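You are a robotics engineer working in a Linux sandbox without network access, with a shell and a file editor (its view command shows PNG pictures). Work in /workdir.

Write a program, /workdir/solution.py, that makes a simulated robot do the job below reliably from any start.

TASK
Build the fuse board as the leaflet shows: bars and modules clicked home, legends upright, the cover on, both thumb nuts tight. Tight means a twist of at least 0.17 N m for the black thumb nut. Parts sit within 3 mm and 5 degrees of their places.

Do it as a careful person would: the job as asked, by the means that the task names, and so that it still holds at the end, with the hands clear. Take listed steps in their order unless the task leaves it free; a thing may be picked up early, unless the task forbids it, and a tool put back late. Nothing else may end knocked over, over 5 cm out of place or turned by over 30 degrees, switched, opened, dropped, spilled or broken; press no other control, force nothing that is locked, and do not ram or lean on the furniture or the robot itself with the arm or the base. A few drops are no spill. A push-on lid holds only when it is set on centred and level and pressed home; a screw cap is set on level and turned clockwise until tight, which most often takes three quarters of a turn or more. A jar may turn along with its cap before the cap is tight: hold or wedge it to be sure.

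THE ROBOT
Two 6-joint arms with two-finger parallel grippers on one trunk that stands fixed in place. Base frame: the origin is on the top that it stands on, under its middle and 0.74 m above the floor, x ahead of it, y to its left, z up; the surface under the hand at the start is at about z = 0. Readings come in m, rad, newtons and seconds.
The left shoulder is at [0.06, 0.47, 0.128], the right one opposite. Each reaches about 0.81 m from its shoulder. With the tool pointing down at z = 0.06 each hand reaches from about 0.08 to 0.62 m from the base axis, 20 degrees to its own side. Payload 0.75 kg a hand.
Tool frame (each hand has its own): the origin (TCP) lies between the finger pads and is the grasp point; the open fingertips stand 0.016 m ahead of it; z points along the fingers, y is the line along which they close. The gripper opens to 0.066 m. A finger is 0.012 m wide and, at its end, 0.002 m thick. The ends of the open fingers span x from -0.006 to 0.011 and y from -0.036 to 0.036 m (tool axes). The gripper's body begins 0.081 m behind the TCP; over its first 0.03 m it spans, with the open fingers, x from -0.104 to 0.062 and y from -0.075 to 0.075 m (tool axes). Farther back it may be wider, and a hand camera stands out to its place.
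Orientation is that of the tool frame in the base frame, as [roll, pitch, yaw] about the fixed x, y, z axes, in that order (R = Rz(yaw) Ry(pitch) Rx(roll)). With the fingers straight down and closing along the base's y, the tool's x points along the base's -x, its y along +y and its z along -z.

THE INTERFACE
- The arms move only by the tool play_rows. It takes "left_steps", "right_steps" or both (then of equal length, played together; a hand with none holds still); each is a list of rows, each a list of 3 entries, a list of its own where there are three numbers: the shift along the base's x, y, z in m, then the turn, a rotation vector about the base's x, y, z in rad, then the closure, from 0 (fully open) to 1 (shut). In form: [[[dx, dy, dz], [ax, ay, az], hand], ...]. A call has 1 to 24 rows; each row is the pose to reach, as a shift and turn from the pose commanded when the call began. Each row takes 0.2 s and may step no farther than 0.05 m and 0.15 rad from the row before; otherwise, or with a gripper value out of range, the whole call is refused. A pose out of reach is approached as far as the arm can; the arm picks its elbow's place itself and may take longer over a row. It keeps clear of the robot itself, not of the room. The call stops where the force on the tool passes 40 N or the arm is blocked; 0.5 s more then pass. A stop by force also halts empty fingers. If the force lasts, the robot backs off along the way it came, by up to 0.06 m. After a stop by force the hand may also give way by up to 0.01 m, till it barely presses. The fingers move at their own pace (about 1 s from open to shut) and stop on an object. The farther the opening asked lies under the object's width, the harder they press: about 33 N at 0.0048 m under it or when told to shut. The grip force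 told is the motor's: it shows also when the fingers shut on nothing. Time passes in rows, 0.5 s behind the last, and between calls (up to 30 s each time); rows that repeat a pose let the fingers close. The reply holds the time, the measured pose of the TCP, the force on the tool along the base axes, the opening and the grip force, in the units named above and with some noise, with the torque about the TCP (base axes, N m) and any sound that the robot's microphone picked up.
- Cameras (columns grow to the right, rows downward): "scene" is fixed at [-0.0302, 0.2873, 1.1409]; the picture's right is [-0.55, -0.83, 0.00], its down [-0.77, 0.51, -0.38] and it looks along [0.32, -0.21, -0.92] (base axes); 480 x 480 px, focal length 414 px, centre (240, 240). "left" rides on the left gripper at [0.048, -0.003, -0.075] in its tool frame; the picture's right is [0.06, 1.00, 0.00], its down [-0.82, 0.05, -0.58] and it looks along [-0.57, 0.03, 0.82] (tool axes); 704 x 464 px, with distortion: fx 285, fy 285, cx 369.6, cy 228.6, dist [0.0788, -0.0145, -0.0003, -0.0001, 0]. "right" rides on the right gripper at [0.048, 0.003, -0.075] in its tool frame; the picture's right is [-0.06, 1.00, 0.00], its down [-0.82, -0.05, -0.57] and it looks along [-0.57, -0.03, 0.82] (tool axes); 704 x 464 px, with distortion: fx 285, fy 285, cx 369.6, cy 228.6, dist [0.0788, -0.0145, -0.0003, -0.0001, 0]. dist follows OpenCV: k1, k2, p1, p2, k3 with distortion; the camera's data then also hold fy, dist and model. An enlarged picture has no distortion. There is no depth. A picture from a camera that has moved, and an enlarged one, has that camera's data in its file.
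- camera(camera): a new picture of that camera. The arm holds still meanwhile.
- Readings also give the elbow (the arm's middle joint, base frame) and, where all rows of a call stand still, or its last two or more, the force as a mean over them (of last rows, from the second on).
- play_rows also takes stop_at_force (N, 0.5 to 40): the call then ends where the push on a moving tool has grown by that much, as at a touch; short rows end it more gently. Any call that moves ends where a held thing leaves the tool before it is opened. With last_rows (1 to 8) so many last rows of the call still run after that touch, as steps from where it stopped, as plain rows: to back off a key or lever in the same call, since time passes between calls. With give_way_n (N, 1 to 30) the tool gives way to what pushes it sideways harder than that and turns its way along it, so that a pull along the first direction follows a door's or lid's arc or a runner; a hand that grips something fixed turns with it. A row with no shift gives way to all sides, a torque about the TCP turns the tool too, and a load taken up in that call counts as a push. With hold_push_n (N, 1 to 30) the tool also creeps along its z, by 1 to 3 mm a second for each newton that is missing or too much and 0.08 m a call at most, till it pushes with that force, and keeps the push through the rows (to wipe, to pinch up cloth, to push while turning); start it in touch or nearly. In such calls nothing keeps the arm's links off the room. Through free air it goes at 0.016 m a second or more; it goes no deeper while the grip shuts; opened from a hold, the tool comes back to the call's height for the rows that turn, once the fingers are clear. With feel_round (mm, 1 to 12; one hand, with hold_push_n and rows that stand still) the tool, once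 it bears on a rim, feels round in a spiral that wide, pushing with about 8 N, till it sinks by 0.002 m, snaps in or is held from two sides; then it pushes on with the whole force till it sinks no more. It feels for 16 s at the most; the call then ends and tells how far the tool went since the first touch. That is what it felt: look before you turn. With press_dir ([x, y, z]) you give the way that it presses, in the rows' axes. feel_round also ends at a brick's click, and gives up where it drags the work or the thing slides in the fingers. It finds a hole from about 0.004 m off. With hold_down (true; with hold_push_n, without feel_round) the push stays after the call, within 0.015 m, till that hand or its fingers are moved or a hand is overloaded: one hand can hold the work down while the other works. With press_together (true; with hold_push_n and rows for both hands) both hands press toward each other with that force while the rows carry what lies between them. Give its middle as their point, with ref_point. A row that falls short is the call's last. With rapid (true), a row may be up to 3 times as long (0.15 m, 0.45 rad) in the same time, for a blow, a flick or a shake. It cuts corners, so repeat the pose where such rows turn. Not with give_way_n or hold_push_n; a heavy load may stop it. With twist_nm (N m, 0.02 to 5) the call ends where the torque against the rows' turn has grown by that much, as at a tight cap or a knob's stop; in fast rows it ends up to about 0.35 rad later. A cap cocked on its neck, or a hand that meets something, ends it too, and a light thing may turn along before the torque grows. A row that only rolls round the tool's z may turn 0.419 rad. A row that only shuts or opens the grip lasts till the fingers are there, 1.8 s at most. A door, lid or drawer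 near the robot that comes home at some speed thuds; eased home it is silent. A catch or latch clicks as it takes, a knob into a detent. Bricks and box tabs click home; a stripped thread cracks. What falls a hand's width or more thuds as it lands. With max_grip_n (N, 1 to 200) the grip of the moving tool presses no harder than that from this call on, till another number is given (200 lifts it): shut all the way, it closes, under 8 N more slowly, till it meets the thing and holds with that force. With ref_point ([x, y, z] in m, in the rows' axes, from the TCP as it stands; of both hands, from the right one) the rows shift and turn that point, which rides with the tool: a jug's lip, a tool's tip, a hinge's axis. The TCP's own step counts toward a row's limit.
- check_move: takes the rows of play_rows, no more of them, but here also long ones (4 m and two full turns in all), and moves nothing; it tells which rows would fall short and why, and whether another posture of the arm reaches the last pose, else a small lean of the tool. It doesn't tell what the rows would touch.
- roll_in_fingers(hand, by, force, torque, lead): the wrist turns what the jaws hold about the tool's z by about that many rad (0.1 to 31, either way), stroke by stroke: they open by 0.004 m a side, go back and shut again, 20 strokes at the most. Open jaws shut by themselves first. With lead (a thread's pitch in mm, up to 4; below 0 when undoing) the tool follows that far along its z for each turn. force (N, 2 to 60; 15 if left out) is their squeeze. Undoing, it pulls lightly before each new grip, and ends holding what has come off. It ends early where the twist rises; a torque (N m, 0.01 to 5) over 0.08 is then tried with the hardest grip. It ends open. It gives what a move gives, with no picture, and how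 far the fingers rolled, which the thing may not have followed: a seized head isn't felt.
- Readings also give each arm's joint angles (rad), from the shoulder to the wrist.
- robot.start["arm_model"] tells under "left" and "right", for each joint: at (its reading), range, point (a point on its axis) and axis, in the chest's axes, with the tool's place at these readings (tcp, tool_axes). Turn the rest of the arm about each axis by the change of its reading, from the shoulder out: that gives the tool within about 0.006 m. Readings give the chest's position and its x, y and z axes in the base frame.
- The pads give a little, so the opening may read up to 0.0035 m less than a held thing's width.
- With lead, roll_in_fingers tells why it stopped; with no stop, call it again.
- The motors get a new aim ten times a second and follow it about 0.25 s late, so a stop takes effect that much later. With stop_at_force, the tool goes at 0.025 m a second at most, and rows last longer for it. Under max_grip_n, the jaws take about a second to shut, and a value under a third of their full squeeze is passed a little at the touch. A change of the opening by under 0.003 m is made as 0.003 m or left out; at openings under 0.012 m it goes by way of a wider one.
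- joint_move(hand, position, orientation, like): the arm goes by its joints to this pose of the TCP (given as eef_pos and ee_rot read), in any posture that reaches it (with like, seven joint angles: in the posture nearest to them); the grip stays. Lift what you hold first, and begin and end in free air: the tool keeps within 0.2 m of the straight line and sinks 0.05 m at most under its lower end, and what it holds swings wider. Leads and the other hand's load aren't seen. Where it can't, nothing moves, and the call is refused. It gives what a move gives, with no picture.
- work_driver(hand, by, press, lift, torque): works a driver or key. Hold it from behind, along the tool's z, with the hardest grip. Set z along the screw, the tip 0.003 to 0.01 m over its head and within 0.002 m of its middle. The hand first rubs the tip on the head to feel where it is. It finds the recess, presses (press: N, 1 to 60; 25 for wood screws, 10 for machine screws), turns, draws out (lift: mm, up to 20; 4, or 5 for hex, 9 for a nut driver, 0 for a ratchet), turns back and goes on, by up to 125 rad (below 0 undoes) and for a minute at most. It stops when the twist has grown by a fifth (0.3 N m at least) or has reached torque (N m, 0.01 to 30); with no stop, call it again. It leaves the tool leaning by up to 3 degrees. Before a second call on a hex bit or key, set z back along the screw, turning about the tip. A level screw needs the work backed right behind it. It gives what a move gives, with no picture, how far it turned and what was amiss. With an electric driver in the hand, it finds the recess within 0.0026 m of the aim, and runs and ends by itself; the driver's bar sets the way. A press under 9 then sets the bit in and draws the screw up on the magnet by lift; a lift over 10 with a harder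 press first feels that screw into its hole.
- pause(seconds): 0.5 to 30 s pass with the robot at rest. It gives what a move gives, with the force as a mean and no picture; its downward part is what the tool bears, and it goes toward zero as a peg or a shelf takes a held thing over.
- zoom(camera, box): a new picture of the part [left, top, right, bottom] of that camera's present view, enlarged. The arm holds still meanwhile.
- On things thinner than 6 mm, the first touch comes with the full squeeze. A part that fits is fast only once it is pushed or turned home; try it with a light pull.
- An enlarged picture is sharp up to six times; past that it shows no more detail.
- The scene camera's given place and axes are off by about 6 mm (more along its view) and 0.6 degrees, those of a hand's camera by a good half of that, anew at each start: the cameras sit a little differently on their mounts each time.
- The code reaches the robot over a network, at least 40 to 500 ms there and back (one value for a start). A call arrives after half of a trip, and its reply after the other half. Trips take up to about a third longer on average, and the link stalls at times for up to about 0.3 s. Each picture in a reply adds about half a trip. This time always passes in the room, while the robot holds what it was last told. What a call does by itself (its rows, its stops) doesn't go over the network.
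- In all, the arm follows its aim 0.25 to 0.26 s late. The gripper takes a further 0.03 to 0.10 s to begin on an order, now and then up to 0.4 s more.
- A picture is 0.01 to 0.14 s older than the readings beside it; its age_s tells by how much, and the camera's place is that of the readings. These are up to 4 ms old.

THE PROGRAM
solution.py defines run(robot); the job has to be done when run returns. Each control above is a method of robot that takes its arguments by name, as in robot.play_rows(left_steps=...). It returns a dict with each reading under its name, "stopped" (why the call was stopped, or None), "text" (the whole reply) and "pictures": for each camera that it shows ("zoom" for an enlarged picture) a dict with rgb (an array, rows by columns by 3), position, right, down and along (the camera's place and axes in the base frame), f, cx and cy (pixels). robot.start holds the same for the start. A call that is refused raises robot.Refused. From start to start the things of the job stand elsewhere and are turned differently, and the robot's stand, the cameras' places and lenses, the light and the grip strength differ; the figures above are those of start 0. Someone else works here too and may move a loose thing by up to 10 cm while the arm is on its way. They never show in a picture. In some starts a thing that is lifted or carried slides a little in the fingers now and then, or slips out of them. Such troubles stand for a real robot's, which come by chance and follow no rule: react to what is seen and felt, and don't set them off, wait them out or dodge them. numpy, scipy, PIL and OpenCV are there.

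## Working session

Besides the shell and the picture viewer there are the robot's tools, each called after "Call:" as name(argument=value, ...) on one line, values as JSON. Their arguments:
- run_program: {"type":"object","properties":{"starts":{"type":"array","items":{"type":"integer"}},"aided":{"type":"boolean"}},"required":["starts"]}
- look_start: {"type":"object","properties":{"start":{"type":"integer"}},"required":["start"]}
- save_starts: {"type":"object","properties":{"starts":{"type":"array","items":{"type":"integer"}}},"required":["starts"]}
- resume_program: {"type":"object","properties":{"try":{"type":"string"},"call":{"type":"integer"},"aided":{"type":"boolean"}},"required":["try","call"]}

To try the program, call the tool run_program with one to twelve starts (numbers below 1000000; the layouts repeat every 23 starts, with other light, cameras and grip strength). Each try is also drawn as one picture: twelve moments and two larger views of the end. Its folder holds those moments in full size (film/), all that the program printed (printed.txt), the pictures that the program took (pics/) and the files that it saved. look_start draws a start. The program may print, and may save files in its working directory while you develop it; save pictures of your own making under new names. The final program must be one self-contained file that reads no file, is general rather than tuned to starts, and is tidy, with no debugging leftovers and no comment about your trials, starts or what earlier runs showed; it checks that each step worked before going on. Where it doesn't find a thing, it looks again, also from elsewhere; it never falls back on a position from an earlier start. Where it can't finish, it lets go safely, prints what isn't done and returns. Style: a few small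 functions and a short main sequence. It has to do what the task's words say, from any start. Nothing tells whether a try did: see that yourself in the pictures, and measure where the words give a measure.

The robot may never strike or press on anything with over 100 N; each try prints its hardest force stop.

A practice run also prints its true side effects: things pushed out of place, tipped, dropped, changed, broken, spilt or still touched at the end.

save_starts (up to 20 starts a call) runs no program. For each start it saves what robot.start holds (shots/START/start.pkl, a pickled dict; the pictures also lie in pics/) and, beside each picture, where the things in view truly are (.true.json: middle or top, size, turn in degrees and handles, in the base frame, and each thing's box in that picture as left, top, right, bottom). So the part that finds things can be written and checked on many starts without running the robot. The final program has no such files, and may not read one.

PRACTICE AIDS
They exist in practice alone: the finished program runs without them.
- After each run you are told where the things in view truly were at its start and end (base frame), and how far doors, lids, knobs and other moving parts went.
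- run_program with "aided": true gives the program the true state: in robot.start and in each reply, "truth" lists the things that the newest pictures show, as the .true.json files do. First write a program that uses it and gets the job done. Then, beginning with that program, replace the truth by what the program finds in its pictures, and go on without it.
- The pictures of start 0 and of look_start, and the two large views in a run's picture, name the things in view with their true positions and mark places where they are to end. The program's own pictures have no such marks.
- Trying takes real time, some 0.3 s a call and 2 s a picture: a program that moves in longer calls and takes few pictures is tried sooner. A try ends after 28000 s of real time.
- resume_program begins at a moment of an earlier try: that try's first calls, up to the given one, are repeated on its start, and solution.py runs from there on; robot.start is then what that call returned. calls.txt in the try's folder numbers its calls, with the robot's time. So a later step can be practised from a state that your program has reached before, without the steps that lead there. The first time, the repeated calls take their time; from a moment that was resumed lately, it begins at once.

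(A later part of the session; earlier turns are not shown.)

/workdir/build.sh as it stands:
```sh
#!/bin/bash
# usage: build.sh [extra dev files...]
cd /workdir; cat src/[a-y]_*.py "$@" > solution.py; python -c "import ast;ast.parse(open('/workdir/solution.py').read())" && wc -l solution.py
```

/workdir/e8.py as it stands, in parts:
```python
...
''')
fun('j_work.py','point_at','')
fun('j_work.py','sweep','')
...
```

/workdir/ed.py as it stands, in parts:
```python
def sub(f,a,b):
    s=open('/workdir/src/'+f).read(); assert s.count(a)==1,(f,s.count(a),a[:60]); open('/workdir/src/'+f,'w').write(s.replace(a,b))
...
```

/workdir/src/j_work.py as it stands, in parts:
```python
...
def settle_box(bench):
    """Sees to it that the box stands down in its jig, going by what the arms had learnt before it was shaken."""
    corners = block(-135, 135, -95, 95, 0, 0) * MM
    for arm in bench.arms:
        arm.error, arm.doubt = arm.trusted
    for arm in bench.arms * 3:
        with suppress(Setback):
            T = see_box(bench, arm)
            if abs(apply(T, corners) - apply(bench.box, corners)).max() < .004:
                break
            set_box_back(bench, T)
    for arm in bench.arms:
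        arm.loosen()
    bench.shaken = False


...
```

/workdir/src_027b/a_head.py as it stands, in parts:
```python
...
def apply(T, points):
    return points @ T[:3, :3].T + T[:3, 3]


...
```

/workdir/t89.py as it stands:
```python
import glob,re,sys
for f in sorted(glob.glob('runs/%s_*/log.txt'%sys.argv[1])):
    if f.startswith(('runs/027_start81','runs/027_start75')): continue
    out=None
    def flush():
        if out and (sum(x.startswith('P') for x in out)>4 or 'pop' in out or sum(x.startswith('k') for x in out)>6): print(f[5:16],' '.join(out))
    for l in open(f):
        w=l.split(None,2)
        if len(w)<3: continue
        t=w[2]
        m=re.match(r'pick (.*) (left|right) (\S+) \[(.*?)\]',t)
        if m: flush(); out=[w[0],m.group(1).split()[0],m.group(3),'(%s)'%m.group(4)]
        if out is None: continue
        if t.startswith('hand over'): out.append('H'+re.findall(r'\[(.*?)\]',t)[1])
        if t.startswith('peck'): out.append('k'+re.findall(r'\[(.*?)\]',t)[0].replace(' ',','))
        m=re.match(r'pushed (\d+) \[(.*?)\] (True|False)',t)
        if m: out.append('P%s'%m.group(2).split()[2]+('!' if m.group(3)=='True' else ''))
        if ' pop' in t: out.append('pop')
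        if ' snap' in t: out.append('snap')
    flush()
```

```bash
cd /workdir && cat src/h_look.py
```

```text
# ---------------------------------------------------------------- looking

SIGHT_LINE = rot(-Y * 13 * DEG)


def snap(arm, points=None):
    """An enlarged picture of the points, or of all the space before the fingers; its pose is in the tool frame."""
    size, to_camera = np.array(arm.eye.free.shape[::-1]), inv(arm.tool() @ arm.mount)
    uv = np.array([[150, 0], [590, 0]]) if points is None else arm.eye.pixels(apply(to_camera, points))
    low, high = uv.min(0).clip(0, size), uv.max(0).clip(0, size)
    half = size / 2 * np.clip(max((high - low + 40) / size), .3, .98)
    middle = np.clip((low + high) / 2, half, size - half)
    box = np.r_[middle - half, middle + half].astype(int).tolist()
    reply = arm.robot.zoom(camera=arm.side, box=box)
    arm.listen(reply)
    view = View(reply["pictures"]["zoom"])
    view.T = arm.mount
    return view


def place_view(bench, arm, view):
    """Gives the view its pose on the bench, and masks the robot in it."""
    other, view.T = bench.other(arm), arm.tool() @ arm.mount
    robot = [(fingers(round(arm.opening / MM), 1.2), arm.tool()), *hand(other.tool(), other.opening),
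             *limbs(other, other.q), *trunk(arm, TRUNK_MASK)]
    view.hide(apply(inv(view.T) @ T, corners) for shape, T in robot for corners in shape.corners)
    return view


def calibrate(bench, arm, view):
    """Corrects the view's pose, and the arm's errors, by the box and what is seated in it; gives the share matched."""
    doubt, built, T = arm.expect(), bench.assembly(), arm.tool()
    others = bench.things()[len(built):] + [thing for a in bench.arms for thing in load(a, a.tool())]
    if outline(place_view(bench, arm, view), built, others)[5].sum() < 800:
        return 0
    found, doubt, share = fit([view], built, others, T, doubt)
    LOG("cal", arm.side, share, gap(found, T) / U)
    if share > .3:
        arm.learn(T @ inv(found) @ T, doubt)
        view.T = arm.tool() @ arm.mount
    return share


def look(bench, arm, points=None):
    view = snap(arm, points)
    calibrate(bench, arm, view)
    return view


def viewpoint(bench, arm, point, distance, slant=(0, 0), rolls=range(-180, 180, 20)):
    """Joint readings at which the camera sees the point from this far, slanted from above as near as it can be."""
    found, toward = [], (arm.shoulder[:3, 3] - point) * [1, 1, 0]
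    for nearer, farther, roll in itertools.product((0, .15, .3, .5, .8, -.9, -1.5), (0, .07), rolls):
        back = normalised(np.r_[slant, 1] + nearer * normalised(toward))
        tilt = rot(np.cross(Z, back) / np.sinc(np.arccos(back[2]) / np.pi))
        R = tilt @ rot(Z * roll * DEG) @ rot(Y * np.pi) @ SIGHT_LINE.T
        q = arm.solve(pose(point + (distance + farther) * back - R @ arm.mount[:3, 3], R))
        if q is not None:
            found.append((6 * abs(nearer) + 70 * farther + abs(q - arm.q).max(), q))
    for _, q in sorted(found, key=first):
        if clearance(body(arm, q), bench.things()) > .019 and own_room(arm, q, arm.opening) > .012:
            return q
    raise Setback(f"the {arm.side} arm finds no place to look from")


def look_from(bench, arm, *where):
    travel(bench, arm, viewpoint(bench, arm, *where))
    return snap(arm)


def find_camera(bench, arm):
    """Finds how the camera sits on the hand by the open fingertips: they are what stays dark from view to view."""
    rolls = arm.sign * np.array([[30], [-30], [-90], [-150]]) + [-20, 0, 20]
    views = [look_from(bench, arm, np.r_[bench.rng.normal(MIDDLE, .02), 0], .28, (0, 0), some) for some in rolls]
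    views[0].image = np.max([view.image for view in views], axis=0)
    fits = [fit(views[:1], [(FINGERTIPS, T)], [(BACKDROP, T)], T, spread(2.5, .5))
            for T in map(pose, MM * np.array(lattice(*[(-6, 0, 6)] * 3)))]
    T, _, share = max(fits, key=itemgetter(2))
    LOG("mount", share, T[:3, 3] / MM, turn_of(T) / DEG)
    if share < .41:
        raise Setback(f"the {arm.side} camera does not show the fingertips well")
    arm.mount = inv(T) @ arm.mount


def align(bench, arm, point):
    """Seeks the box about this point, and calibrates the arm against it. Tells whether that held up."""
    arm.forget()
    view = look_from(bench, arm, point, .38, (0, 0), (-15, 0, 15))
    box, share = box_in(place_view(bench, arm, view))
    LOG("box seen", share, None if box is None else box[:3, 3] / MM)
    if share < .35:
        return False
    if bench.box is None:
        bench.box = pose([*box[:2, 3], MAT_TOP], rot(Z * np.arctan2(*box[1::-1, 0])))
    arm.learn(bench.box @ inv(box) @ arm.tool(), spread(2, .5))
    calibrate(bench, arm, view)
    for slant, roll in (((-.3, .3 * arm.sign), -90), ((.1, .3 * arm.sign), -150), ((-.4, 0), 30)):
        view = look_from(bench, arm, bench.box[:3, 3], .24, slant, arm.sign * roll + np.array([-20, 0, 20]))
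        if calibrate(bench, arm, view) < .38:
            return False
        SHOW("align", view, bench)
    return True


def find_box(bench):
    """Calibrates both arms against the box, and centres the bench's frame on the robot."""
    for arm in bench.arms:
        park(bench, bench.other(arm))
        find_camera(bench, arm)
        for x, y in ((.32, .03), (.3, -.06), (.3, .12), (.25, 0), (.38, 0)):
            if arm is bench.arms[0]:
                bench.box = None
            if align(bench, arm, np.array([x, y, 0])):
                break
        else:
            raise Setback("the box is not found")
        if arm is bench.arms[0]:
            arm.error[16], height = 0, arm.error[16]
            bench.box = inv(arm.frames(arm.q, arm.error)[0]) @ bench.box
            arm.error[14:18] = 0, 0, height, 0


def see_box(bench, arm):
    """The box's pose, measured against its jig."""
    park(bench, bench.other(arm))
    arm.open_to(.066)
    view = place_view(bench, arm, look_from(bench, arm, bench.box[:3, 3] + .03 * X, .32, (0, 0), (-15, 0, 15)))
    things, count, tool = bench.things(), len(bench.assembly()), arm.tool()
    view.T = tool @ inv(fit([view], things[:1], things[1:], tool, arm.expect())[0]) @ view.T
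    T, _, share = fit([view], things[1:count], things[:1] + things[count:], bench.box, spread([6, 6, 3], 2))
    SHOW("box", view, bench, share, (apply(inv(bench.box) @ T, block(-.135, .135, -.095, .095, 0, 0)[::2]) - block(-.135, .135, -.095, .095, 0, 0)[::2]).T / MM)
    return T if share > .3 else bench.box


def search(bench, views):
    """Adds the missing parts that these views show."""
    missing = [kind for kind in KINDS for _ in range(len(kind.seats) - sum(part.kind is kind for part in bench.parts))]
    found = discover(views, bench.things(), missing)
    bench.parts += found
    SHOW("search", views, bench)
    return found


def survey(bench):
    """Looks over the whole bench for the missing parts, from other sides each time."""
    views, slant = [], bench.rng.uniform([-.25, -.2], [.1, .2]) * bool(bench.parts)
    for arm in bench.arms[::-1]:
        park(bench, bench.other(arm))
        for x, y in ((.47, .1), (.32, .12), (.17, .14), (.17, .33), (.32, .38), (.47, .38)):
            views.append(look_from(bench, arm, np.array([x, y * arm.sign, .02]), .36, slant, (-15, 0, 15)))
            calibrate(bench, arm, views[-1])
    search(bench, views)


def nearest_arm(bench, point):
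    arm = bench.arms[int(point[1] < 0)]
    park(bench, bench.other(arm))
    return arm


def search_about(bench, point):
    """Looks from three sides for the missing parts near a point."""
    arm, views = nearest_arm(bench, point), []
    for slant in [(-.3, 0), (.1, .3), (.1, -.3)] + bench.rng.uniform(-.1, .1, (3, 2)):
        views.append(look_from(bench, arm, point, .3, slant))
        calibrate(bench, arm, views[-1])
    for part in search(bench, views):
        part.sure = True


def locate(bench, kind, seat):
    """The loose part of this kind at the seat, else the leftmost.

    One that is missing is sought where it was last, then all over, and then with all loose parts told apart anew.
    """
    if bench.lost_at is not None:
        point, bench.lost_at = bench.lost_at, None
        search_about(bench, point)
    for attempt in range(4):
        parts = [part for part in bench.loose() if part.kind is kind]
        if parts:
            return max(parts, key=lambda part: part.T[1, 3] + (apart(part.T, seat)[0] < .04))
        if attempt == 2:
            bench.parts = [part for part in bench.parts if part.seated or part.kind is COVER_KIND]
        if attempt < 3:
            survey(bench)
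    raise Setback(f"no {kind.name} is to be seen")


def lose(bench, part):
    """Forgets a part, so that it is sought anew, first where it was."""
    bench.parts = [other for other in bench.parts if other is not part]
    bench.lost_at = apply(part.T, part.kind.shape.middle) * [1, 1, 0] + .02 * Z


def measure(views, part, others):
    """The part's pose in these views, if it is about where it should be; else None."""
    sights, found = [Sight(view, others, [(part.kind.shape, part.T)]) for view in views], []
    for doubt in (1, 3):
        T, share = confirm(sights, part.kind, part.T, others, doubt)
        right = likeness(sights, part.kind, T[None], 2000)[1][0]
        SHOW("part", views[0], [(part.kind.shape, T)], others, part.kind.name, share, right, gap(part.T, T) / U)
        if (share > .2 and right > .25 or share > .38 and right > .1) and lowest([(part.kind.shape, T)]) > -.008:
            found.append((share * right / doubt ** .15, T))
            if share > .4 and right > .6:
                break
    return max(found, key=first, default=(0, None))[1]


def see_part(bench, arm, part, *earlier_views):
    """Measures a part that lies before the hand, or that the other hand offers. Gives the view."""
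    shape, giver, before = part.kind.shape, bench.other(arm), part.T
    view = look(bench, arm, apply(part.T, shape.middle) + block(-1, 1, -1, 1, 0, 0) * (shape.radius + .01))
    T = measure([view, *earlier_views], part, bench.things(part))
    if giver.held is part:
        part.T = before if T is None else T
        giver.grip = inv(part.T) @ before @ giver.grip
    elif T is None:
        lose(bench, part)
        raise Setback(f"the {part.kind.name} is not where it was")
    else:
        T, ray = levelled(shape, T), normalised(apply(T, shape.middle) - view.T[:3, 3])
        height = clearance([(shape, T)], bench.floors())
        part.T = shifted(T, ray * height / 2) if abs(height) < .004 else T
    if apart(before, part.T)[1] > 25 * DEG:
        raise Setback(f"the {part.kind.name} lies otherwise than it seemed")
    return view


def see_aslant(bench, arm, part, axis, *earlier_views):
    """Measures a part from above and from the side: along this level axis, from the end that is nearer to the arm."""
    shape, side = part.kind.shape, axis * np.sign(axis @ (arm.shoulder - part.T)[:3, 3])
    travel(bench, arm, viewpoint(bench, arm, apply(part.T, shape.middle), .14 + 2 * shape.radius, .9 * side[:2]))
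    see_part(bench, arm, part, *earlier_views)


def see_load(bench, arm):
    """Measures where the hand is, and how its part lies in it."""
    part, shape, found = arm.held, arm.held.kind.shape, []
    view = look(bench, arm, apply(arm.tool() @ inv(arm.grip), shape.frame) if shape is COVER else None)
    for doubt in (1, 4):
        cov = spread([1.5 * doubt, .4 * doubt, 1.5 * doubt], [1, 2.5 * doubt, 1], arm.tool())
        T, share = fit_part([view], shape, arm.tool() @ inv(arm.grip), bench.things(), cov)
        SHOW("load", view, [(shape, T), *bench.assembly()], bench.things()[len(bench.assembly()):], part.kind.name, share, gap(inv(arm.grip), inv(arm.tool()) @ T) / U)
        found.append((share / doubt ** .1, T))
        if share > .45:
            break
    share, T = max(found, key=first)
    if share > .15:
        arm.grip = inv(T) @ arm.tool()
    part.T = arm.tool() @ inv(arm.grip)
```

```bash
cd /workdir && cat > e9.py <<'EOF'
from ed import *
sub('j_work.py', "if abs(apply(T, corners) - apply(bench.box, corners)).max() < .004:", "if (abs(apply(T, corners) - apply(bench.box, corners)) < [.006, .006, .004]).all():")
EOF
python e9.py; grep -n "apply(T, corners) - apply" src/j_work.py; export OMP_NUM_THREADS=1; (timeout 560 python mock.py 0 2>&1 | tail -5)
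```

```text
141:            if (abs(apply(T, corners) - apply(bench.box, corners)) < [.006, .006, .004]).all():
0 sim 660 s, 377 calls, cpu 23
```

```bash
cd /workdir && cp -r src src_031 && ./build.sh x_dev.py x_main1.py
```

```text
2231 solution.py
```

Call:
run_program(starts=[92,96,98,99,101,104,77,78,82,83])

```text
start 92: the program ran to its end; ended at 1615 s after 752 calls; force stops 3, the hardest at 43 N; side effects: none; picture: runs/031_start92/film.png
truly, at the start (base frame, m): slide-in grommet middle [0.5, 0.437, 0.021], turned 35.0 degrees; slide-in grommet middle [0.44, 0.441, 0.021], turned -83.0 degrees; slide-in grommet middle [0.532, 0.315, 0.011], turned -137.0 degrees; slide-in grommet middle [0.492, 0.184, 0.021], turned 110.0 degrees; orange busbar middle [0.483, -0.339, 0.021], turned 110.0 degrees; fuse board cover middle [0.297, 0.362, 0.033], turned 78.0 degrees; blue neutral bar middle [0.485, 0.074, 0.016], turned 83.0 degrees; green earth bar middle [0.48, -0.021, 0.021], turned -90.0 degrees; red main switch middle [0.169, -0.129, 0.024], turned -180.0 degrees; white trip switch middle [0.37, -0.155, 0.047], turned -90.0 degrees; black breaker middle [0.37, -0.318, 0.047], turned -90.0 degrees; purple breaker middle [0.245, -0.22, 0.047], turned -90.0 degrees; purple breaker middle [0.37, -0.367, 0.047], turned -90.0 degrees; yellow breaker middle [0.245, -0.318, 0.047], turned -90.0 degrees; blue breaker middle [0.37, -0.269, 0.047], turned -90.0 degrees; blue breaker middle [0.245, -0.367, 0.047], turned -90.0 degrees
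truly, at the end (base frame, m): slide-in grommet middle [0.397, 0.131, 0.026], turned -90.0 degrees; slide-in grommet middle [0.398, 0.01, 0.026], turned 90.0 degrees; slide-in grommet middle [0.399, -0.049, 0.026], turned 90.0 degrees; fuse board cover middle [0.305, 0.042, 0.063], turned -89.0 degrees; blue neutral bar middle [0.365, 0.098, 0.025], turned 90.0 degrees; green earth bar middle [0.366, -0.018, 0.025], turned -89.0 degrees; red main switch middle [0.304, 0.129, 0.058], turned -90.0 degrees; white trip switch middle [0.305, 0.094, 0.058], turned -90.0 degrees; black breaker middle [0.305, 0.067, 0.058], turned -90.0 degrees; purple breaker middle [0.304, 0.049, 0.058], turned -90.0 degrees; purple breaker middle [0.305, 0.031, 0.058], turned -90.0 degrees; yellow breaker middle [0.305, 0.013, 0.058], turned -90.0 degrees; blue breaker middle [0.305, -0.005, 0.058], turned -90.0 degrees; blue breaker middle [0.305, -0.023, 0.058], turned -90.0 degrees; green breaker middle [0.306, -0.041, 0.058], turned -90.0 degrees; grey blank module middle [0.305, -0.059, 0.054], turned -90.0 degrees
++++++++++++++++++++ 3115

start 96: the program ran to its end; ended at 1700 s after 694 calls; force stops 0; side effects: none; picture: runs/031_start96/film.png
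truly, at the start (base frame, m): slide-in grommet middle [0.441, 0.478, 0.021], turned 25.0 degrees; slide-in grommet middle [0.432, 0.306, 0.021], turned 109.0 degrees; slide-in grommet middle [0.511, 0.401, 0.021], turned 23.0 degrees; slide-in grommet middle [0.45, 0.246, 0.021], turned -143.0 degrees; orange busbar middle [0.273, -0.436, 0.013], turned -6.0 degrees; fuse board cover middle [0.305, 0.345, 0.033], turned -90.0 degrees; blue neutral bar middle [0.48, 0.101, 0.021], turned -90.0 degrees; green earth bar middle [0.469, -0.093, 0.016], turned 76.0 degrees; red main switch middle [0.152, -0.135, 0.022], turned 180.0 degrees; white trip switch middle [0.37, -0.155, 0.047], turned -90.0 degrees; black breaker middle [0.37, -0.318, 0.047], turned -90.0 degrees; purple breaker middle [0.245, -0.22, 0.047], turned -90.0 degrees; purple breaker middle [0.37, -0.367, 0.047], turned -90.0 degrees; yellow breaker middle [0.245, -0.318, 0.047], turned -90.0 degrees; blue breaker middle [0.37, -0.269, 0.047], turned -90.0 degrees; blue breaker middle [0.245, -0.367, 0.047], turned -90.0 degrees
truly, at the end (base frame, m): slide-in grommet middle [0.397, 0.132, 0.026], turned -90.0 degrees; slide-in grommet middle [0.398, -0.048, 0.026], turned 90.0 degrees; fuse board cover middle [0.304, 0.04, 0.063], turned -89.0 degrees; blue neutral bar middle [0.365, 0.099, 0.025], turned -90.0 degrees; green earth bar middle [0.365, -0.017, 0.025], turned 90.0 degrees; red main switch middle [0.304, 0.131, 0.058], turned -90.0 degrees; white trip switch middle [0.304, 0.095, 0.058], turned -90.0 degrees; black breaker middle [0.304, 0.068, 0.058], turned -90.0 degrees; purple breaker middle [0.304, 0.05, 0.058], turned -90.0 degrees; purple breaker middle [0.304, 0.032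, 0.058], turned -90.0 degrees; yellow breaker middle [0.304, 0.014, 0.058], turned -90.0 degrees; blue breaker middle [0.304, -0.004, 0.058], turned -90.0 degrees; blue breaker middle [0.304, -0.022, 0.058], turned -90.0 degrees; green breaker middle [0.304, -0.04, 0.058], turned -90.0 degrees; grey blank module middle [0.305, -0.058, 0.054], turned -90.0 degrees; black thumb nut middle [0.234, 0.153, 0.081], turned 26.0 degrees
++++++++++++++++++++ 3145

start 98: the program ran to its end; ended at 1627 s after 675 calls; force stops 1, the hardest at 40 N; side effects: none; picture: runs/031_start98/film.png
truly, at the start (base frame, m): slide-in grommet middle [0.528, 0.48, 0.018], turned 24.0 degrees; slide-in grommet middle [0.46, 0.472, 0.021], turned 85.0 degrees; slide-in grommet middle [0.508, 0.403, 0.021], turned 116.0 degrees; slide-in grommet middle [0.475, 0.247, 0.021], turned -90.0 degrees; orange busbar middle [0.45, -0.36, 0.021], turned 89.0 degrees; fuse board cover middle [0.275, 0.407, 0.033], turned -119.0 degrees; blue neutral bar middle [0.453, 0.06, 0.016], turned -42.0 degrees; green earth bar middle [0.48, -0.021, 0.021], turned -90.0 degrees; red main switch middle [0.144, 0.039, 0.022], turned 169.0 degrees; white trip switch middle [0.37, -0.155, 0.047], turned -90.0 degrees; black breaker middle [0.37, -0.318, 0.047], turned -90.0 degrees; purple breaker middle [0.245, -0.22, 0.047], turned -90.0 degrees; purple breaker middle [0.37, -0.367, 0.047], turned -90.0 degrees; yellow breaker middle [0.245, -0.318, 0.047], turned -90.0 degrees; blue breaker middle [0.37, -0.269, 0.047], turned -90.0 degrees; blue breaker middle [0.245, -0.367, 0.047], turned -90.0 degrees
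truly, at the end (base frame, m): slide-in grommet middle [0.398, 0.072, 0.026], turned -89.0 degrees; orange busbar middle [0.263, 0.041, 0.025], turned -90.0 degrees; fuse board cover middle [0.305, 0.04, 0.063], turned -89.0 degrees; blue neutral bar middle [0.366, 0.099, 0.025], turned -90.0 degrees; green earth bar middle [0.367, -0.017, 0.025], turned -90.0 degrees; red main switch middle [0.305, 0.132, 0.058], turned -90.0 degrees; white trip switch middle [0.305, 0.096, 0.058], turned -90.0 degrees; black breaker middle [0.305, 0.068, 0.058], turned -90.0 degrees; purple breaker middle [0.306, 0.05, 0.058], turned -90.0 degrees; purple breaker middle [0.306, 0.032, 0.058], turned -90.0 degrees; yellow breaker middle [0.306, 0.014, 0.058], turned -90.0 degrees; blue breaker middle [0.306, -0.004, 0.058], turned -90.0 degrees; blue breaker middle [0.306, -0.022, 0.058], turned -90.0 degrees; green breaker middle [0.306, -0.04, 0.058], turned -90.0 degrees; grey blank module middle [0.306, -0.058, 0.054], turned -90.0 degrees; black thumb nut middle [0.235, 0.153, 0.081], turned 66.0 degrees
++++++++++++++++++++ 3009

start 99: the program ran to its end; ended at 2167 s after 803 calls; force stops 0; side effects: none; picture: runs/031_start99/film.png
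truly, at the start (base frame, m): slide-in grommet middle [0.486, 0.303, 0.021], turned 163.0 degrees; slide-in grommet middle [0.509, 0.392, 0.021], turned 3.0 degrees; slide-in grommet middle [0.432, 0.343, 0.021], turned -161.0 degrees; slide-in grommet middle [0.482, 0.197, 0.021], turned -120.0 degrees; orange busbar middle [0.46, -0.356, 0.021], turned 99.0 degrees; fuse board cover middle [0.305, 0.345, 0.033], turned -90.0 degrees; blue neutral bar middle [0.432, 0.127, 0.016], turned 78.0 degrees; green earth bar middle [0.459, -0.043, 0.016], turned -34.0 degrees; red main switch middle [0.155, 0.069, 0.022], turned 180.0 degrees; white trip switch middle [0.38, -0.147, 0.027], turned -111.0 degrees; black breaker middle [0.37, -0.318, 0.047], turned -90.0 degrees; purple breaker middle [0.245, -0.22, 0.047], turned -90.0 degrees; purple breaker middle [0.37, -0.367, 0.047], turned -90.0 degrees; yellow breaker middle [0.245, -0.318, 0.047], turned -90.0 degrees; blue breaker middle [0.37, -0.269, 0.047], turned -90.0 degrees; blue breaker middle [0.245, -0.367, 0.047], turned -90.0 degrees
truly, at the end (base frame, m): slide-in grommet middle [0.398, 0.011, 0.026], turned 89.0 degrees; slide-in grommet middle [0.398, 0.132, 0.026], turned -91.0 degrees; slide-in grommet middle [0.397, 0.072, 0.026], turned 90.0 degrees; slide-in grommet middle [0.397, -0.049, 0.026], turned 90.0 degrees; orange busbar middle [0.262, 0.041, 0.025], turned -90.0 degrees; fuse board cover middle [0.304, 0.04, 0.063], turned -89.0 degrees; blue neutral bar middle [0.365, 0.099, 0.025], turned 90.0 degrees; green earth bar middle [0.365, -0.017, 0.025], turned -90.0 degrees; red main switch middle [0.304, 0.132, 0.058], turned -90.0 degrees; white trip switch middle [0.304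, 0.096, 0.058], turned -90.0 degrees; black breaker middle [0.304, 0.068, 0.058], turned -90.0 degrees; purple breaker middle [0.304, 0.05, 0.058], turned -90.0 degrees; purple breaker middle [0.303, 0.032, 0.058], turned -90.0 degrees; yellow breaker middle [0.304, 0.014, 0.058], turned -90.0 degrees; blue breaker middle [0.304, -0.004, 0.058], turned -90.0 degrees; blue breaker middle [0.304, -0.022, 0.058], turned -90.0 degrees
++++++++++++++++++++ 3836

start 101: the program ran to its end; ended at 1594 s after 772 calls; force stops 0; side effects: none; picture: runs/031_start101/film.png
truly, at the start (base frame, m): slide-in grommet middle [0.499, 0.374, 0.021], turned -151.0 degrees; slide-in grommet middle [0.433, 0.285, 0.021], turned 77.0 degrees; slide-in grommet middle [0.452, 0.362, 0.021], turned -121.0 degrees; slide-in grommet middle [0.427, 0.19, 0.021], turned -126.0 degrees; orange busbar middle [0.377, -0.409, 0.021], turned 178.0 degrees; fuse board cover middle [0.305, 0.345, 0.033], turned -90.0 degrees; blue neutral bar middle [0.48, 0.101, 0.021], turned -90.0 degrees; green earth bar middle [0.452, -0.048, 0.016], turned -40.0 degrees; red main switch middle [0.245, -0.155, 0.047], turned -90.0 degrees; white trip switch middle [0.37, -0.155, 0.047], turned -90.0 degrees; black breaker middle [0.37, -0.318, 0.047], turned -90.0 degrees; purple breaker middle [0.245, -0.22, 0.047], turned -90.0 degrees; purple breaker middle [0.37, -0.367, 0.047], turned -90.0 degrees; yellow breaker middle [0.245, -0.318, 0.047], turned -90.0 degrees; blue breaker middle [0.37, -0.269, 0.047], turned -90.0 degrees; blue breaker middle [0.245, -0.367, 0.047], turned -90.0 degrees
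truly, at the end (base frame, m): slide-in grommet middle [0.4, 0.011, 0.026], turned 89.0 degrees; slide-in grommet middle [0.4, 0.071, 0.026], turned 90.0 degrees; slide-in grommet middle [0.399, -0.049, 0.026], turned -90.0 degrees; fuse board cover middle [0.307, 0.041, 0.063], turned -90.0 degrees; blue neutral bar middle [0.367, 0.099, 0.025], turned -90.0 degrees; green earth bar middle [0.367, -0.017, 0.025], turned -90.0 degrees; red main switch middle [0.306, 0.131, 0.058], turned -90.0 degrees; white trip switch middle [0.306, 0.095, 0.058], turned -90.0 degrees; green breaker middle [0.306, -0.04, 0.058], turned -90.0 degrees; grey blank module middle [0.306, -0.058, 0.054], turned -90.0 degrees; black thumb nut middle [0.236, 0.153, 0.081], turned -116.0 degrees; black thumb nut middle [0.236, -0.071, 0.081], turned -61.0 degrees
++++++++++++++++++++ 3107

start 104: the program ran to its end; ended at 1784 s after 748 calls; force stops 0; side effects: none; picture: runs/031_start104/film.png
truly, at the start (base frame, m): slide-in grommet middle [0.484, 0.505, 0.006], turned -170.0 degrees; slide-in grommet middle [0.475, 0.424, 0.021], turned 123.0 degrees; slide-in grommet middle [0.523, 0.289, 0.019], turned -148.0 degrees; slide-in grommet middle [0.489, 0.233, 0.021], turned -66.0 degrees; orange busbar middle [0.442, -0.231, 0.021], turned -89.0 degrees; fuse board cover middle [0.305, 0.345, 0.033], turned -90.0 degrees; blue neutral bar middle [0.44, -0.011, 0.016], turned -72.0 degrees; green earth bar middle [0.471, 0.057, 0.016], turned -7.0 degrees; red main switch middle [0.153, -0.155, 0.023], turned 180.0 degrees; white trip switch middle [0.293, -0.147, 0.027], turned 54.0 degrees; black breaker middle [0.37, -0.318, 0.047], turned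 -90.0 degrees; purple breaker middle [0.245, -0.22, 0.047], turned -90.0 degrees; purple breaker middle [0.37, -0.367, 0.047], turned -90.0 degrees; yellow breaker middle [0.245, -0.318, 0.047], turned -90.0 degrees; blue breaker middle [0.37, -0.269, 0.047], turned -90.0 degrees; blue breaker middle [0.245, -0.367, 0.047], turned -90.0 degrees
truly, at the end (base frame, m): slide-in grommet middle [0.398, 0.132, 0.026], turned 90.0 degrees; slide-in grommet middle [0.398, 0.011, 0.026], turned -91.0 degrees; orange busbar middle [0.262, 0.041, 0.025], turned -90.0 degrees; fuse board cover middle [0.305, 0.043, 0.063], turned -90.0 degrees; blue neutral bar middle [0.366, 0.099, 0.025], turned 90.0 degrees; green earth bar middle [0.366, -0.017, 0.025], turned -90.0 degrees; white trip switch middle [0.305, 0.096, 0.058], turned -90.0 degrees; blue breaker middle [0.305, -0.004, 0.058], turned -90.0 degrees; green breaker middle [0.305, -0.04, 0.058], turned -90.0 degrees; grey blank module middle [0.305, -0.058, 0.054], turned -90.0 degrees; black thumb nut middle [0.235, 0.153, 0.081], turned 3.0 degrees; black thumb nut middle [0.235, -0.071, 0.081], turned 92.0 degrees
++++++++++++++++++++ 3260

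start 77: the program ran to its end; ended at 1728 s after 810 calls; force stops 0; side effects: none; picture: runs/031_start77/film.png
truly, at the start (base frame, m): slide-in grommet middle [0.509, 0.463, 0.006], turned 157.0 degrees; slide-in grommet middle [0.447, 0.243, 0.021], turned 105.0 degrees; slide-in grommet middle [0.503, 0.238, 0.021], turned -83.0 degrees; slide-in grommet middle [0.475, 0.197, 0.021], turned -90.0 degrees; orange busbar middle [0.468, -0.382, 0.021], turned 99.0 degrees; fuse board cover middle [0.309, 0.365, 0.033], turned -94.0 degrees; blue neutral bar middle [0.442, 0.072, 0.016], turned 105.0 degrees; green earth bar middle [0.469, -0.079, 0.016], turned 116.0 degrees; red main switch middle [0.164, -0.193, 0.024], turned 180.0 degrees; white trip switch middle [0.424, -0.222, 0.027], turned -101.0 degrees; black breaker middle [0.37, -0.368, 0.047], turned -90.0 degrees; purple breaker middle [0.245, -0.27, 0.047], turned -90.0 degrees; purple breaker middle [0.37, -0.417, 0.047], turned -90.0 degrees; yellow breaker middle [0.245, -0.368, 0.047], turned -90.0 degrees; blue breaker middle [0.37, -0.319, 0.047], turned -90.0 degrees; blue breaker middle [0.245, -0.417, 0.047], turned -90.0 degrees
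truly, at the end (base frame, m): orange busbar middle [0.262, -0.009, 0.025], turned -90.0 degrees; fuse board cover middle [0.304, -0.007, 0.063], turned -90.0 degrees; blue neutral bar middle [0.365, 0.049, 0.025], turned 90.0 degrees; green earth bar middle [0.366, -0.067, 0.025], turned 90.0 degrees; red main switch middle [0.304, 0.082, 0.058], turned -90.0 degrees; white trip switch middle [0.304, 0.045, 0.058], turned -90.0 degrees; black breaker middle [0.305, 0.018, 0.058], turned -90.0 degrees; purple breaker middle [0.304, 0.0, 0.058], turned -90.0 degrees; purple breaker middle [0.305, -0.018, 0.058], turned -90.0 degrees; yellow breaker middle [0.304, -0.036, 0.058], turned -90.0 degrees; blue breaker middle [0.305, -0.054, 0.058], turned -90.0 degrees; blue breaker middle [0.305, -0.072, 0.058], turned -90.0 degrees; green breaker middle [0.305, -0.09, 0.058], turned -90.0 degrees; grey blank module middle [0.305, -0.108, 0.054], turned -90.0 degrees; black thumb nut middle [0.234, 0.103, 0.081], turned 103.0 degrees; black thumb nut middle [0.235, -0.121, 0.081], turned -120.0 degrees
++++++++++++++++++++ 3288

start 78: the program ran to its end; ended at 1900 s after 739 calls; force stops 0; side effects: none; picture: runs/031_start78/film.png
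truly, at the start (base frame, m): slide-in grommet middle [0.499, 0.374, 0.021], turned -151.0 degrees; slide-in grommet middle [0.433, 0.285, 0.021], turned 77.0 degrees; slide-in grommet middle [0.452, 0.362, 0.021], turned -121.0 degrees; slide-in grommet middle [0.427, 0.19, 0.021], turned -126.0 degrees; orange busbar middle [0.377, -0.409, 0.021], turned 178.0 degrees; fuse board cover middle [0.305, 0.345, 0.033], turned -90.0 degrees; blue neutral bar middle [0.48, 0.101, 0.021], turned -90.0 degrees; green earth bar middle [0.452, -0.048, 0.016], turned -40.0 degrees; red main switch middle [0.245, -0.155, 0.047], turned -90.0 degrees; white trip switch middle [0.37, -0.155, 0.047], turned -90.0 degrees; black breaker middle [0.37, -0.318, 0.047], turned -90.0 degrees; purple breaker middle [0.245, -0.22, 0.047], turned -90.0 degrees; purple breaker middle [0.37, -0.367, 0.047], turned -90.0 degrees; yellow breaker middle [0.245, -0.318, 0.047], turned -90.0 degrees; blue breaker middle [0.37, -0.269, 0.047], turned -90.0 degrees; blue breaker middle [0.245, -0.367, 0.047], turned -90.0 degrees
truly, at the end (base frame, m): slide-in grommet middle [0.397, 0.131, 0.026], turned 90.0 degrees; slide-in grommet middle [0.397, 0.011, 0.026], turned 90.0 degrees; slide-in grommet middle [0.397, 0.071, 0.026], turned 90.0 degrees; slide-in grommet middle [0.397, -0.05, 0.026], turned -89.0 degrees; fuse board cover middle [0.304, 0.04, 0.063], turned -90.0 degrees; red main switch middle [0.304, 0.131, 0.058], turned -90.0 degrees; white trip switch middle [0.304, 0.095, 0.058], turned -90.0 degrees; black breaker middle [0.304, 0.068, 0.058], turned -90.0 degrees; purple breaker middle [0.304, 0.05, 0.058], turned -90.0 degrees; purple breaker middle [0.304, 0.032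, 0.058], turned -90.0 degrees; yellow breaker middle [0.304, 0.014, 0.058], turned -90.0 degrees; blue breaker middle [0.304, -0.004, 0.058], turned -90.0 degrees; blue breaker middle [0.304, -0.022, 0.058], turned -90.0 degrees; green breaker middle [0.304, -0.04, 0.058], turned -90.0 degrees; grey blank module middle [0.304, -0.058, 0.054], turned -90.0 degrees; black thumb nut middle [0.234, 0.153, 0.081], turned -124.0 degrees
++++++++++++++++++++ 3351

start 82: the program ran to its end; ended at 1475 s after 704 calls; force stops 1, the hardest at 40 N; side effects: none; picture: runs/031_start82/film.png
truly, at the start (base frame, m): slide-in grommet middle [0.435, 0.395, 0.021], turned 147.0 degrees; slide-in grommet middle [0.432, 0.442, 0.021], turned -9.0 degrees; slide-in grommet middle [0.522, 0.34, 0.019], turned 149.0 degrees; slide-in grommet middle [0.448, 0.231, 0.021], turned 23.0 degrees; orange busbar middle [0.402, -0.413, 0.021], turned 174.0 degrees; fuse board cover middle [0.305, 0.345, 0.033], turned -90.0 degrees; blue neutral bar middle [0.485, 0.046, 0.016], turned 73.0 degrees; green earth bar middle [0.432, 0.013, 0.016], turned -95.0 degrees; red main switch middle [0.245, -0.155, 0.047], turned -90.0 degrees; white trip switch middle [0.37, -0.155, 0.047], turned -90.0 degrees; black breaker middle [0.37, -0.318, 0.047], turned -90.0 degrees; purple breaker middle [0.245, -0.22, 0.047], turned -90.0 degrees; purple breaker middle [0.37, -0.367, 0.047], turned -90.0 degrees; yellow breaker middle [0.245, -0.318, 0.047], turned -90.0 degrees; blue breaker middle [0.37, -0.269, 0.047], turned -90.0 degrees; blue breaker middle [0.245, -0.367, 0.047], turned -90.0 degrees
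truly, at the end (base frame, m): slide-in grommet middle [0.399, 0.072, 0.026], turned 90.0 degrees; slide-in grommet middle [0.4, 0.132, 0.026], turned -90.0 degrees; fuse board cover middle [0.306, 0.043, 0.063], turned -90.0 degrees; blue neutral bar middle [0.367, 0.099, 0.025], turned 90.0 degrees; green earth bar middle [0.367, -0.017, 0.025], turned -90.0 degrees; red main switch middle [0.306, 0.132, 0.058], turned -90.0 degrees; white trip switch middle [0.306, 0.096, 0.058], turned -90.0 degrees; black breaker middle [0.306, 0.068, 0.058], turned -90.0 degrees; purple breaker middle [0.306, 0.05, 0.058], turned -90.0 degrees; purple breaker middle [0.306, 0.032, 0.058], turned -90.0 degrees; yellow breaker middle [0.306, 0.014, 0.058], turned -90.0 degrees; blue breaker middle [0.306, -0.004, 0.058], turned -90.0 degrees; blue breaker middle [0.306, -0.022, 0.058], turned -90.0 degrees; green breaker middle [0.306, -0.04, 0.058], turned -90.0 degrees; grey blank module middle [0.306, -0.058, 0.054], turned -90.0 degrees; black thumb nut middle [0.236, 0.153, 0.081], turned -135.0 degrees
++++++++++++++++++++ 2894

start 83: the program ran to its end; ended at 1746 s after 809 calls; force stops 1, the hardest at 40 N; side effects: none; picture: runs/031_start83/film.png
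truly, at the start (base frame, m): slide-in grommet middle [0.51, 0.446, 0.021], turned -164.0 degrees; slide-in grommet middle [0.447, 0.298, 0.021], turned 100.0 degrees; slide-in grommet middle [0.427, 0.413, 0.021], turned -99.0 degrees; slide-in grommet middle [0.475, 0.247, 0.021], turned -90.0 degrees; orange busbar middle [0.515, -0.289, 0.021], turned 119.0 degrees; fuse board cover middle [0.281, 0.411, 0.033], turned -84.0 degrees; blue neutral bar middle [0.462, 0.159, 0.016], turned -91.0 degrees; green earth bar middle [0.436, 0.047, 0.016], turned 117.0 degrees; red main switch middle [0.156, -0.058, 0.024], turned 180.0 degrees; white trip switch middle [0.37, -0.155, 0.047], turned -90.0 degrees; black breaker middle [0.37, -0.318, 0.047], turned -90.0 degrees; purple breaker middle [0.245, -0.22, 0.047], turned -90.0 degrees; purple breaker middle [0.37, -0.367, 0.047], turned -90.0 degrees; yellow breaker middle [0.245, -0.318, 0.047], turned -90.0 degrees; blue breaker middle [0.37, -0.269, 0.047], turned -90.0 degrees; blue breaker middle [0.245, -0.367, 0.047], turned -90.0 degrees
truly, at the end (base frame, m): slide-in grommet middle [0.399, 0.072, 0.026], turned -90.0 degrees; slide-in grommet middle [0.399, -0.048, 0.026], turned -90.0 degrees; fuse board cover middle [0.306, 0.04, 0.063], turned -90.0 degrees; blue neutral bar middle [0.367, 0.1, 0.025], turned 90.0 degrees; green earth bar middle [0.367, -0.016, 0.025], turned 90.0 degrees; red main switch middle [0.306, 0.131, 0.058], turned -90.0 degrees; white trip switch middle [0.306, 0.095, 0.058], turned -90.0 degrees; black breaker middle [0.306, 0.069, 0.058], turned -90.0 degrees; purple breaker middle [0.306, 0.051, 0.058], turned -90.0 degrees; purple breaker middle [0.306, 0.033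, 0.058], turned -90.0 degrees; yellow breaker middle [0.306, 0.015, 0.058], turned -90.0 degrees; blue breaker middle [0.306, -0.003, 0.058], turned -90.0 degrees; blue breaker middle [0.306, -0.021, 0.058], turned -90.0 degrees; green breaker middle [0.306, -0.039, 0.058], turned -90.0 degrees; grey blank module middle [0.306, -0.057, 0.054], turned -90.0 degrees; black thumb nut middle [0.236, 0.154, 0.081], turned -29.0 degrees
++++++++++++++++++++ 3354
```

```bash
cd /workdir; export OMP_NUM_THREADS=1; python t78.py 031 2>&1 | tail -20; python t89.py 031 2>&1 | tail -30; for d in runs/031_*; do echo "== $d"; grep -h "SETBACK\|FAILED\|pressed\|box back\| box 0" $d/log.txt | cut -c1-150 | head -24; done
```

```text
('bar', 12) 10 pecks [1 1 1 1 1 1] 1.0 pushes {1: 4, 2: 4, 3: 2}
('bar', 28) 4 pecks [1 1 1 1] 1.0 pushes {1: 4}
('big', 0) 15 pecks [2 2 3 3 5 5] 2.0 pushes {1: 1, 2: 12, 3: 2}
('big', 7) 4 pecks [1 1 1 1] 1.0 pushes {1: 1, 2: 2, 3: 1}
('mod', 0) 2 pecks [2 3] 2.5 pushes {1: 1, 2: 1}
('mod', 3) 77 pecks [4 4 4 5 6 6] 1.9 pushes {1: 26, 2: 29, 3: 15, 4: 3, 5: 2, 7: 1, 8: 1}
031_start10 277 blue 0.00 (28.0 0.00 13.0) k0.81,0.75,1.8 snap P1.9! pop snap
031_start10 703 black 20.0 (3.5 0.00 57.5) k0.71,3.0,3.8 k0.27,1.5,4.2 k0.27,1.4,3.9 P4.1 P4.6 P4.0 P3.5 k0.27,0.12,3.0 P3.2 P3.7 snap P-0.54!
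031_start78 860 purple 10.0 (3.5 0.00 57.5) k0.67,0.62,1.6 P3.8 P1.6 P1.6 P1.3 k0.22,2.1,3.8 k0.49,0.06,2.3 snap P-1.5!
031_start92 590 black 20.0 (3.5 0.00 57.5) k0.16,3.7,5.7 k0.03,2.3,5.4 k0.65,0.37,3.8 P4.1 P3.9 P3.5 P3.4 k1.5,3.3,4.5 k0.54,2.8,4.4 k0.84,0.98,5.4 P3.6 P3.7 P4.9 snap P-1.1!
031_start92 830 green 0.00 (3.5 0.00 57.5) k0.96,1.3,4.8 k0.29,1.9,5.0 k0.29,1.3,5.4 P5.4 P4.8 P4.8 P5.4 k0.17,0.07,2.4 snap P-0.27!
== runs/031_start101
  311 c129 #53 box 0.52 [-0.03 -0.35 -0.03 -0.35 0.06 0.06 0.52 0.52 -0.63 -0.06 -0.43 0.14]
  322 c132 SETBACK the green earth bar is not where it was
  330 c136 #58 box 0.50 [-0.42 -0.24 -0.42 -0.24 0.11 0.11 -0.15 -0.16 -0.22 0.42 0.13 0.77]
  429 c176 pressed 16 [-0.27 -0.02 0.88 0.28 0.15 0.15] True
  573 c236 SETBACK the busbar is not home
  592 c243 #100 box 0.51 [-0.30 -0.05 -0.30 -0.05 0.42 0.42 0.07 0.07 -0.34 -0.11 0.37 0.60]
  778 c343 #124 box 0.51 [-0.07 -0.47 -0.07 -0.47 -0.53 -0.53 0.04 0.04 -0.47 -0.80 -0.50 -0.82]
== runs/031_start104
  135 c38 SETBACK the grommet lies otherwise than it seemed
  143 c42 #20 box 0.53 [-0.17 -0.23 -0.17 -0.23 -0.03 -0.04 0.04 0.04 0.32 -0.22 0.28 -0.26]
== runs/031_start77
  122 c38 SETBACK the grommet lies otherwise than it seemed
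  128 c42 #20 box 0.49 [-0.12 -0.07 -0.12 -0.07 1.9 1.9 1.8 1.8 -0.31 0.20 -0.08 0.44]
  142 c46 SETBACK the grommet is not where it was
  149 c50 #25 box 0.50 [-0.03 -1.1 -0.03 -1.1 0.08 0.08 1.6 1.6 0.34 0.26 0.66 0.59]
  162 c54 SETBACK the grommet lies otherwise than it seemed
  168 c58 #30 box 0.49 [0.87 0.00 0.87 -0.00 -0.16 -0.16 1.1 1.1 0.24 0.50 1.1 1.4]
  444 c158 SETBACK the grommet lies otherwise than it seemed
  454 c163 #65 box 0.48 [-0.53 -0.84 -0.53 -0.84 -0.53 -0.53 -0.09 -0.09 -0.43 -0.14 -0.24 0.04]
== runs/031_start78
  352 c130 SETBACK the green earth bar is not where it was
  361 c134 #54 box 0.50 [-1.7 -1.6 -1.7 -1.6 -1.3 -1.3 -1.4 -1.4 0.12 0.02 0.58 0.48]
  511 c184 SETBACK the busbar is not where it was
  527 c190 #79 box 0.50 [-1.6 -1.9 -1.6 -1.9 -1.3 -1.3 -0.84 -0.84 0.09 0.08 -0.78 -0.79]
  606 c216 SETBACK the busbar is not home
  627 c223 #93 box 0.48 [-3.1 -3.6 -3.1 -3.6 0.15 0.15 0.91 0.91 0.14 0.70 -0.70 -0.15]
  932 c361 #131 box 0.44 [-1.4 -2.1 -1.4 -2.1 -2.4 -2.4 -1.4 -1.4 -1.5 -1.6 0.19 0.04]
== runs/031_start82
== runs/031_start83
  411 c165 pressed 16 [0.12 0.33 1.1 0.24 -0.20 0.02] True
  491 c201 SETBACK the busbar is not home
  511 c208 #70 box 0.52 [-1.7 -1.8 -1.7 -1.8 -0.00 -0.00 0.05 0.05 0.69 0.58 -0.31 -0.42]
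  659 c273 SETBACK the right arm fell short: stopped in row 5 (right hand): the held thing left the tool; the commanded pose is now the measured one
  672 c280 #93 box 0.48 [-0.89 -1.7 -0.89 -1.7 -0.08 -0.09 1.0 1.0 -0.33 0.57 -0.85 0.05]
  776 c335 SETBACK the right arm fell short: stopped in row 1 (right hand): the force on the tool passed its limit at 40 N (the readings are from afte
  790 c344 #107 box 0.48 [-1.4 -2.0 -1.4 -2.0 0.26 0.25 1.1 1.1 -0.45 0.20 -0.59 0.05]
== runs/031_start92
  401 c172 pressed 16 [-0.24 -1.5 2.1 0.34 -0.07 0.03] False
  404 c174 pressed 24 [0.58 -2.3 2.9 -0.17 0.21 0.17] True
  461 c203 SETBACK the right arm fell short: stopped in row 1 (right hand): the held thing left the tool; the commanded pose is now the measured one
  473 c210 #72 box 0.50 [-1.2 -1.6 -1.2 -1.6 -0.64 -0.64 -0.10 -0.10 -0.28 0.62 -0.23 0.67]
  668 c315 #96 box 0.49 [-1.7 -1.6 -1.7 -1.6 1.6 1.6 1.4 1.4 -0.00 0.26 -0.38 -0.12]
  888 c444 #122 box 0.49 [-1.2 -1.7 -1.2 -1.7 0.33 0.32 1.1 1.1 -0.49 -0.09 0.99 1.4]
== runs/031_start96
== runs/031_start98
  360 c148 pressed 16 [0.28 0.15 3.1 0.16 -0.21 0.22] False
  363 c150 pressed 24 [-1.0 -0.05 2.1 0.26 -0.06 0.24] True
  380 c157 SETBACK the green earth bar is not where it was
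  392 c162 #58 box 0.49 [-1.4 -1.4 -1.4 -1.4 1.3 1.3 1.2 1.2 0.84 0.59 0.80 0.55]
  835 c380 SETBACK the hand has no room at the grey blank
  844 c385 #124 box 0.44 [-0.74 -0.01 -0.75 -0.02 -0.21 -0.21 -1.2 -1.2 -0.77 -1.3 0.96 0.38]
== runs/031_start99
```

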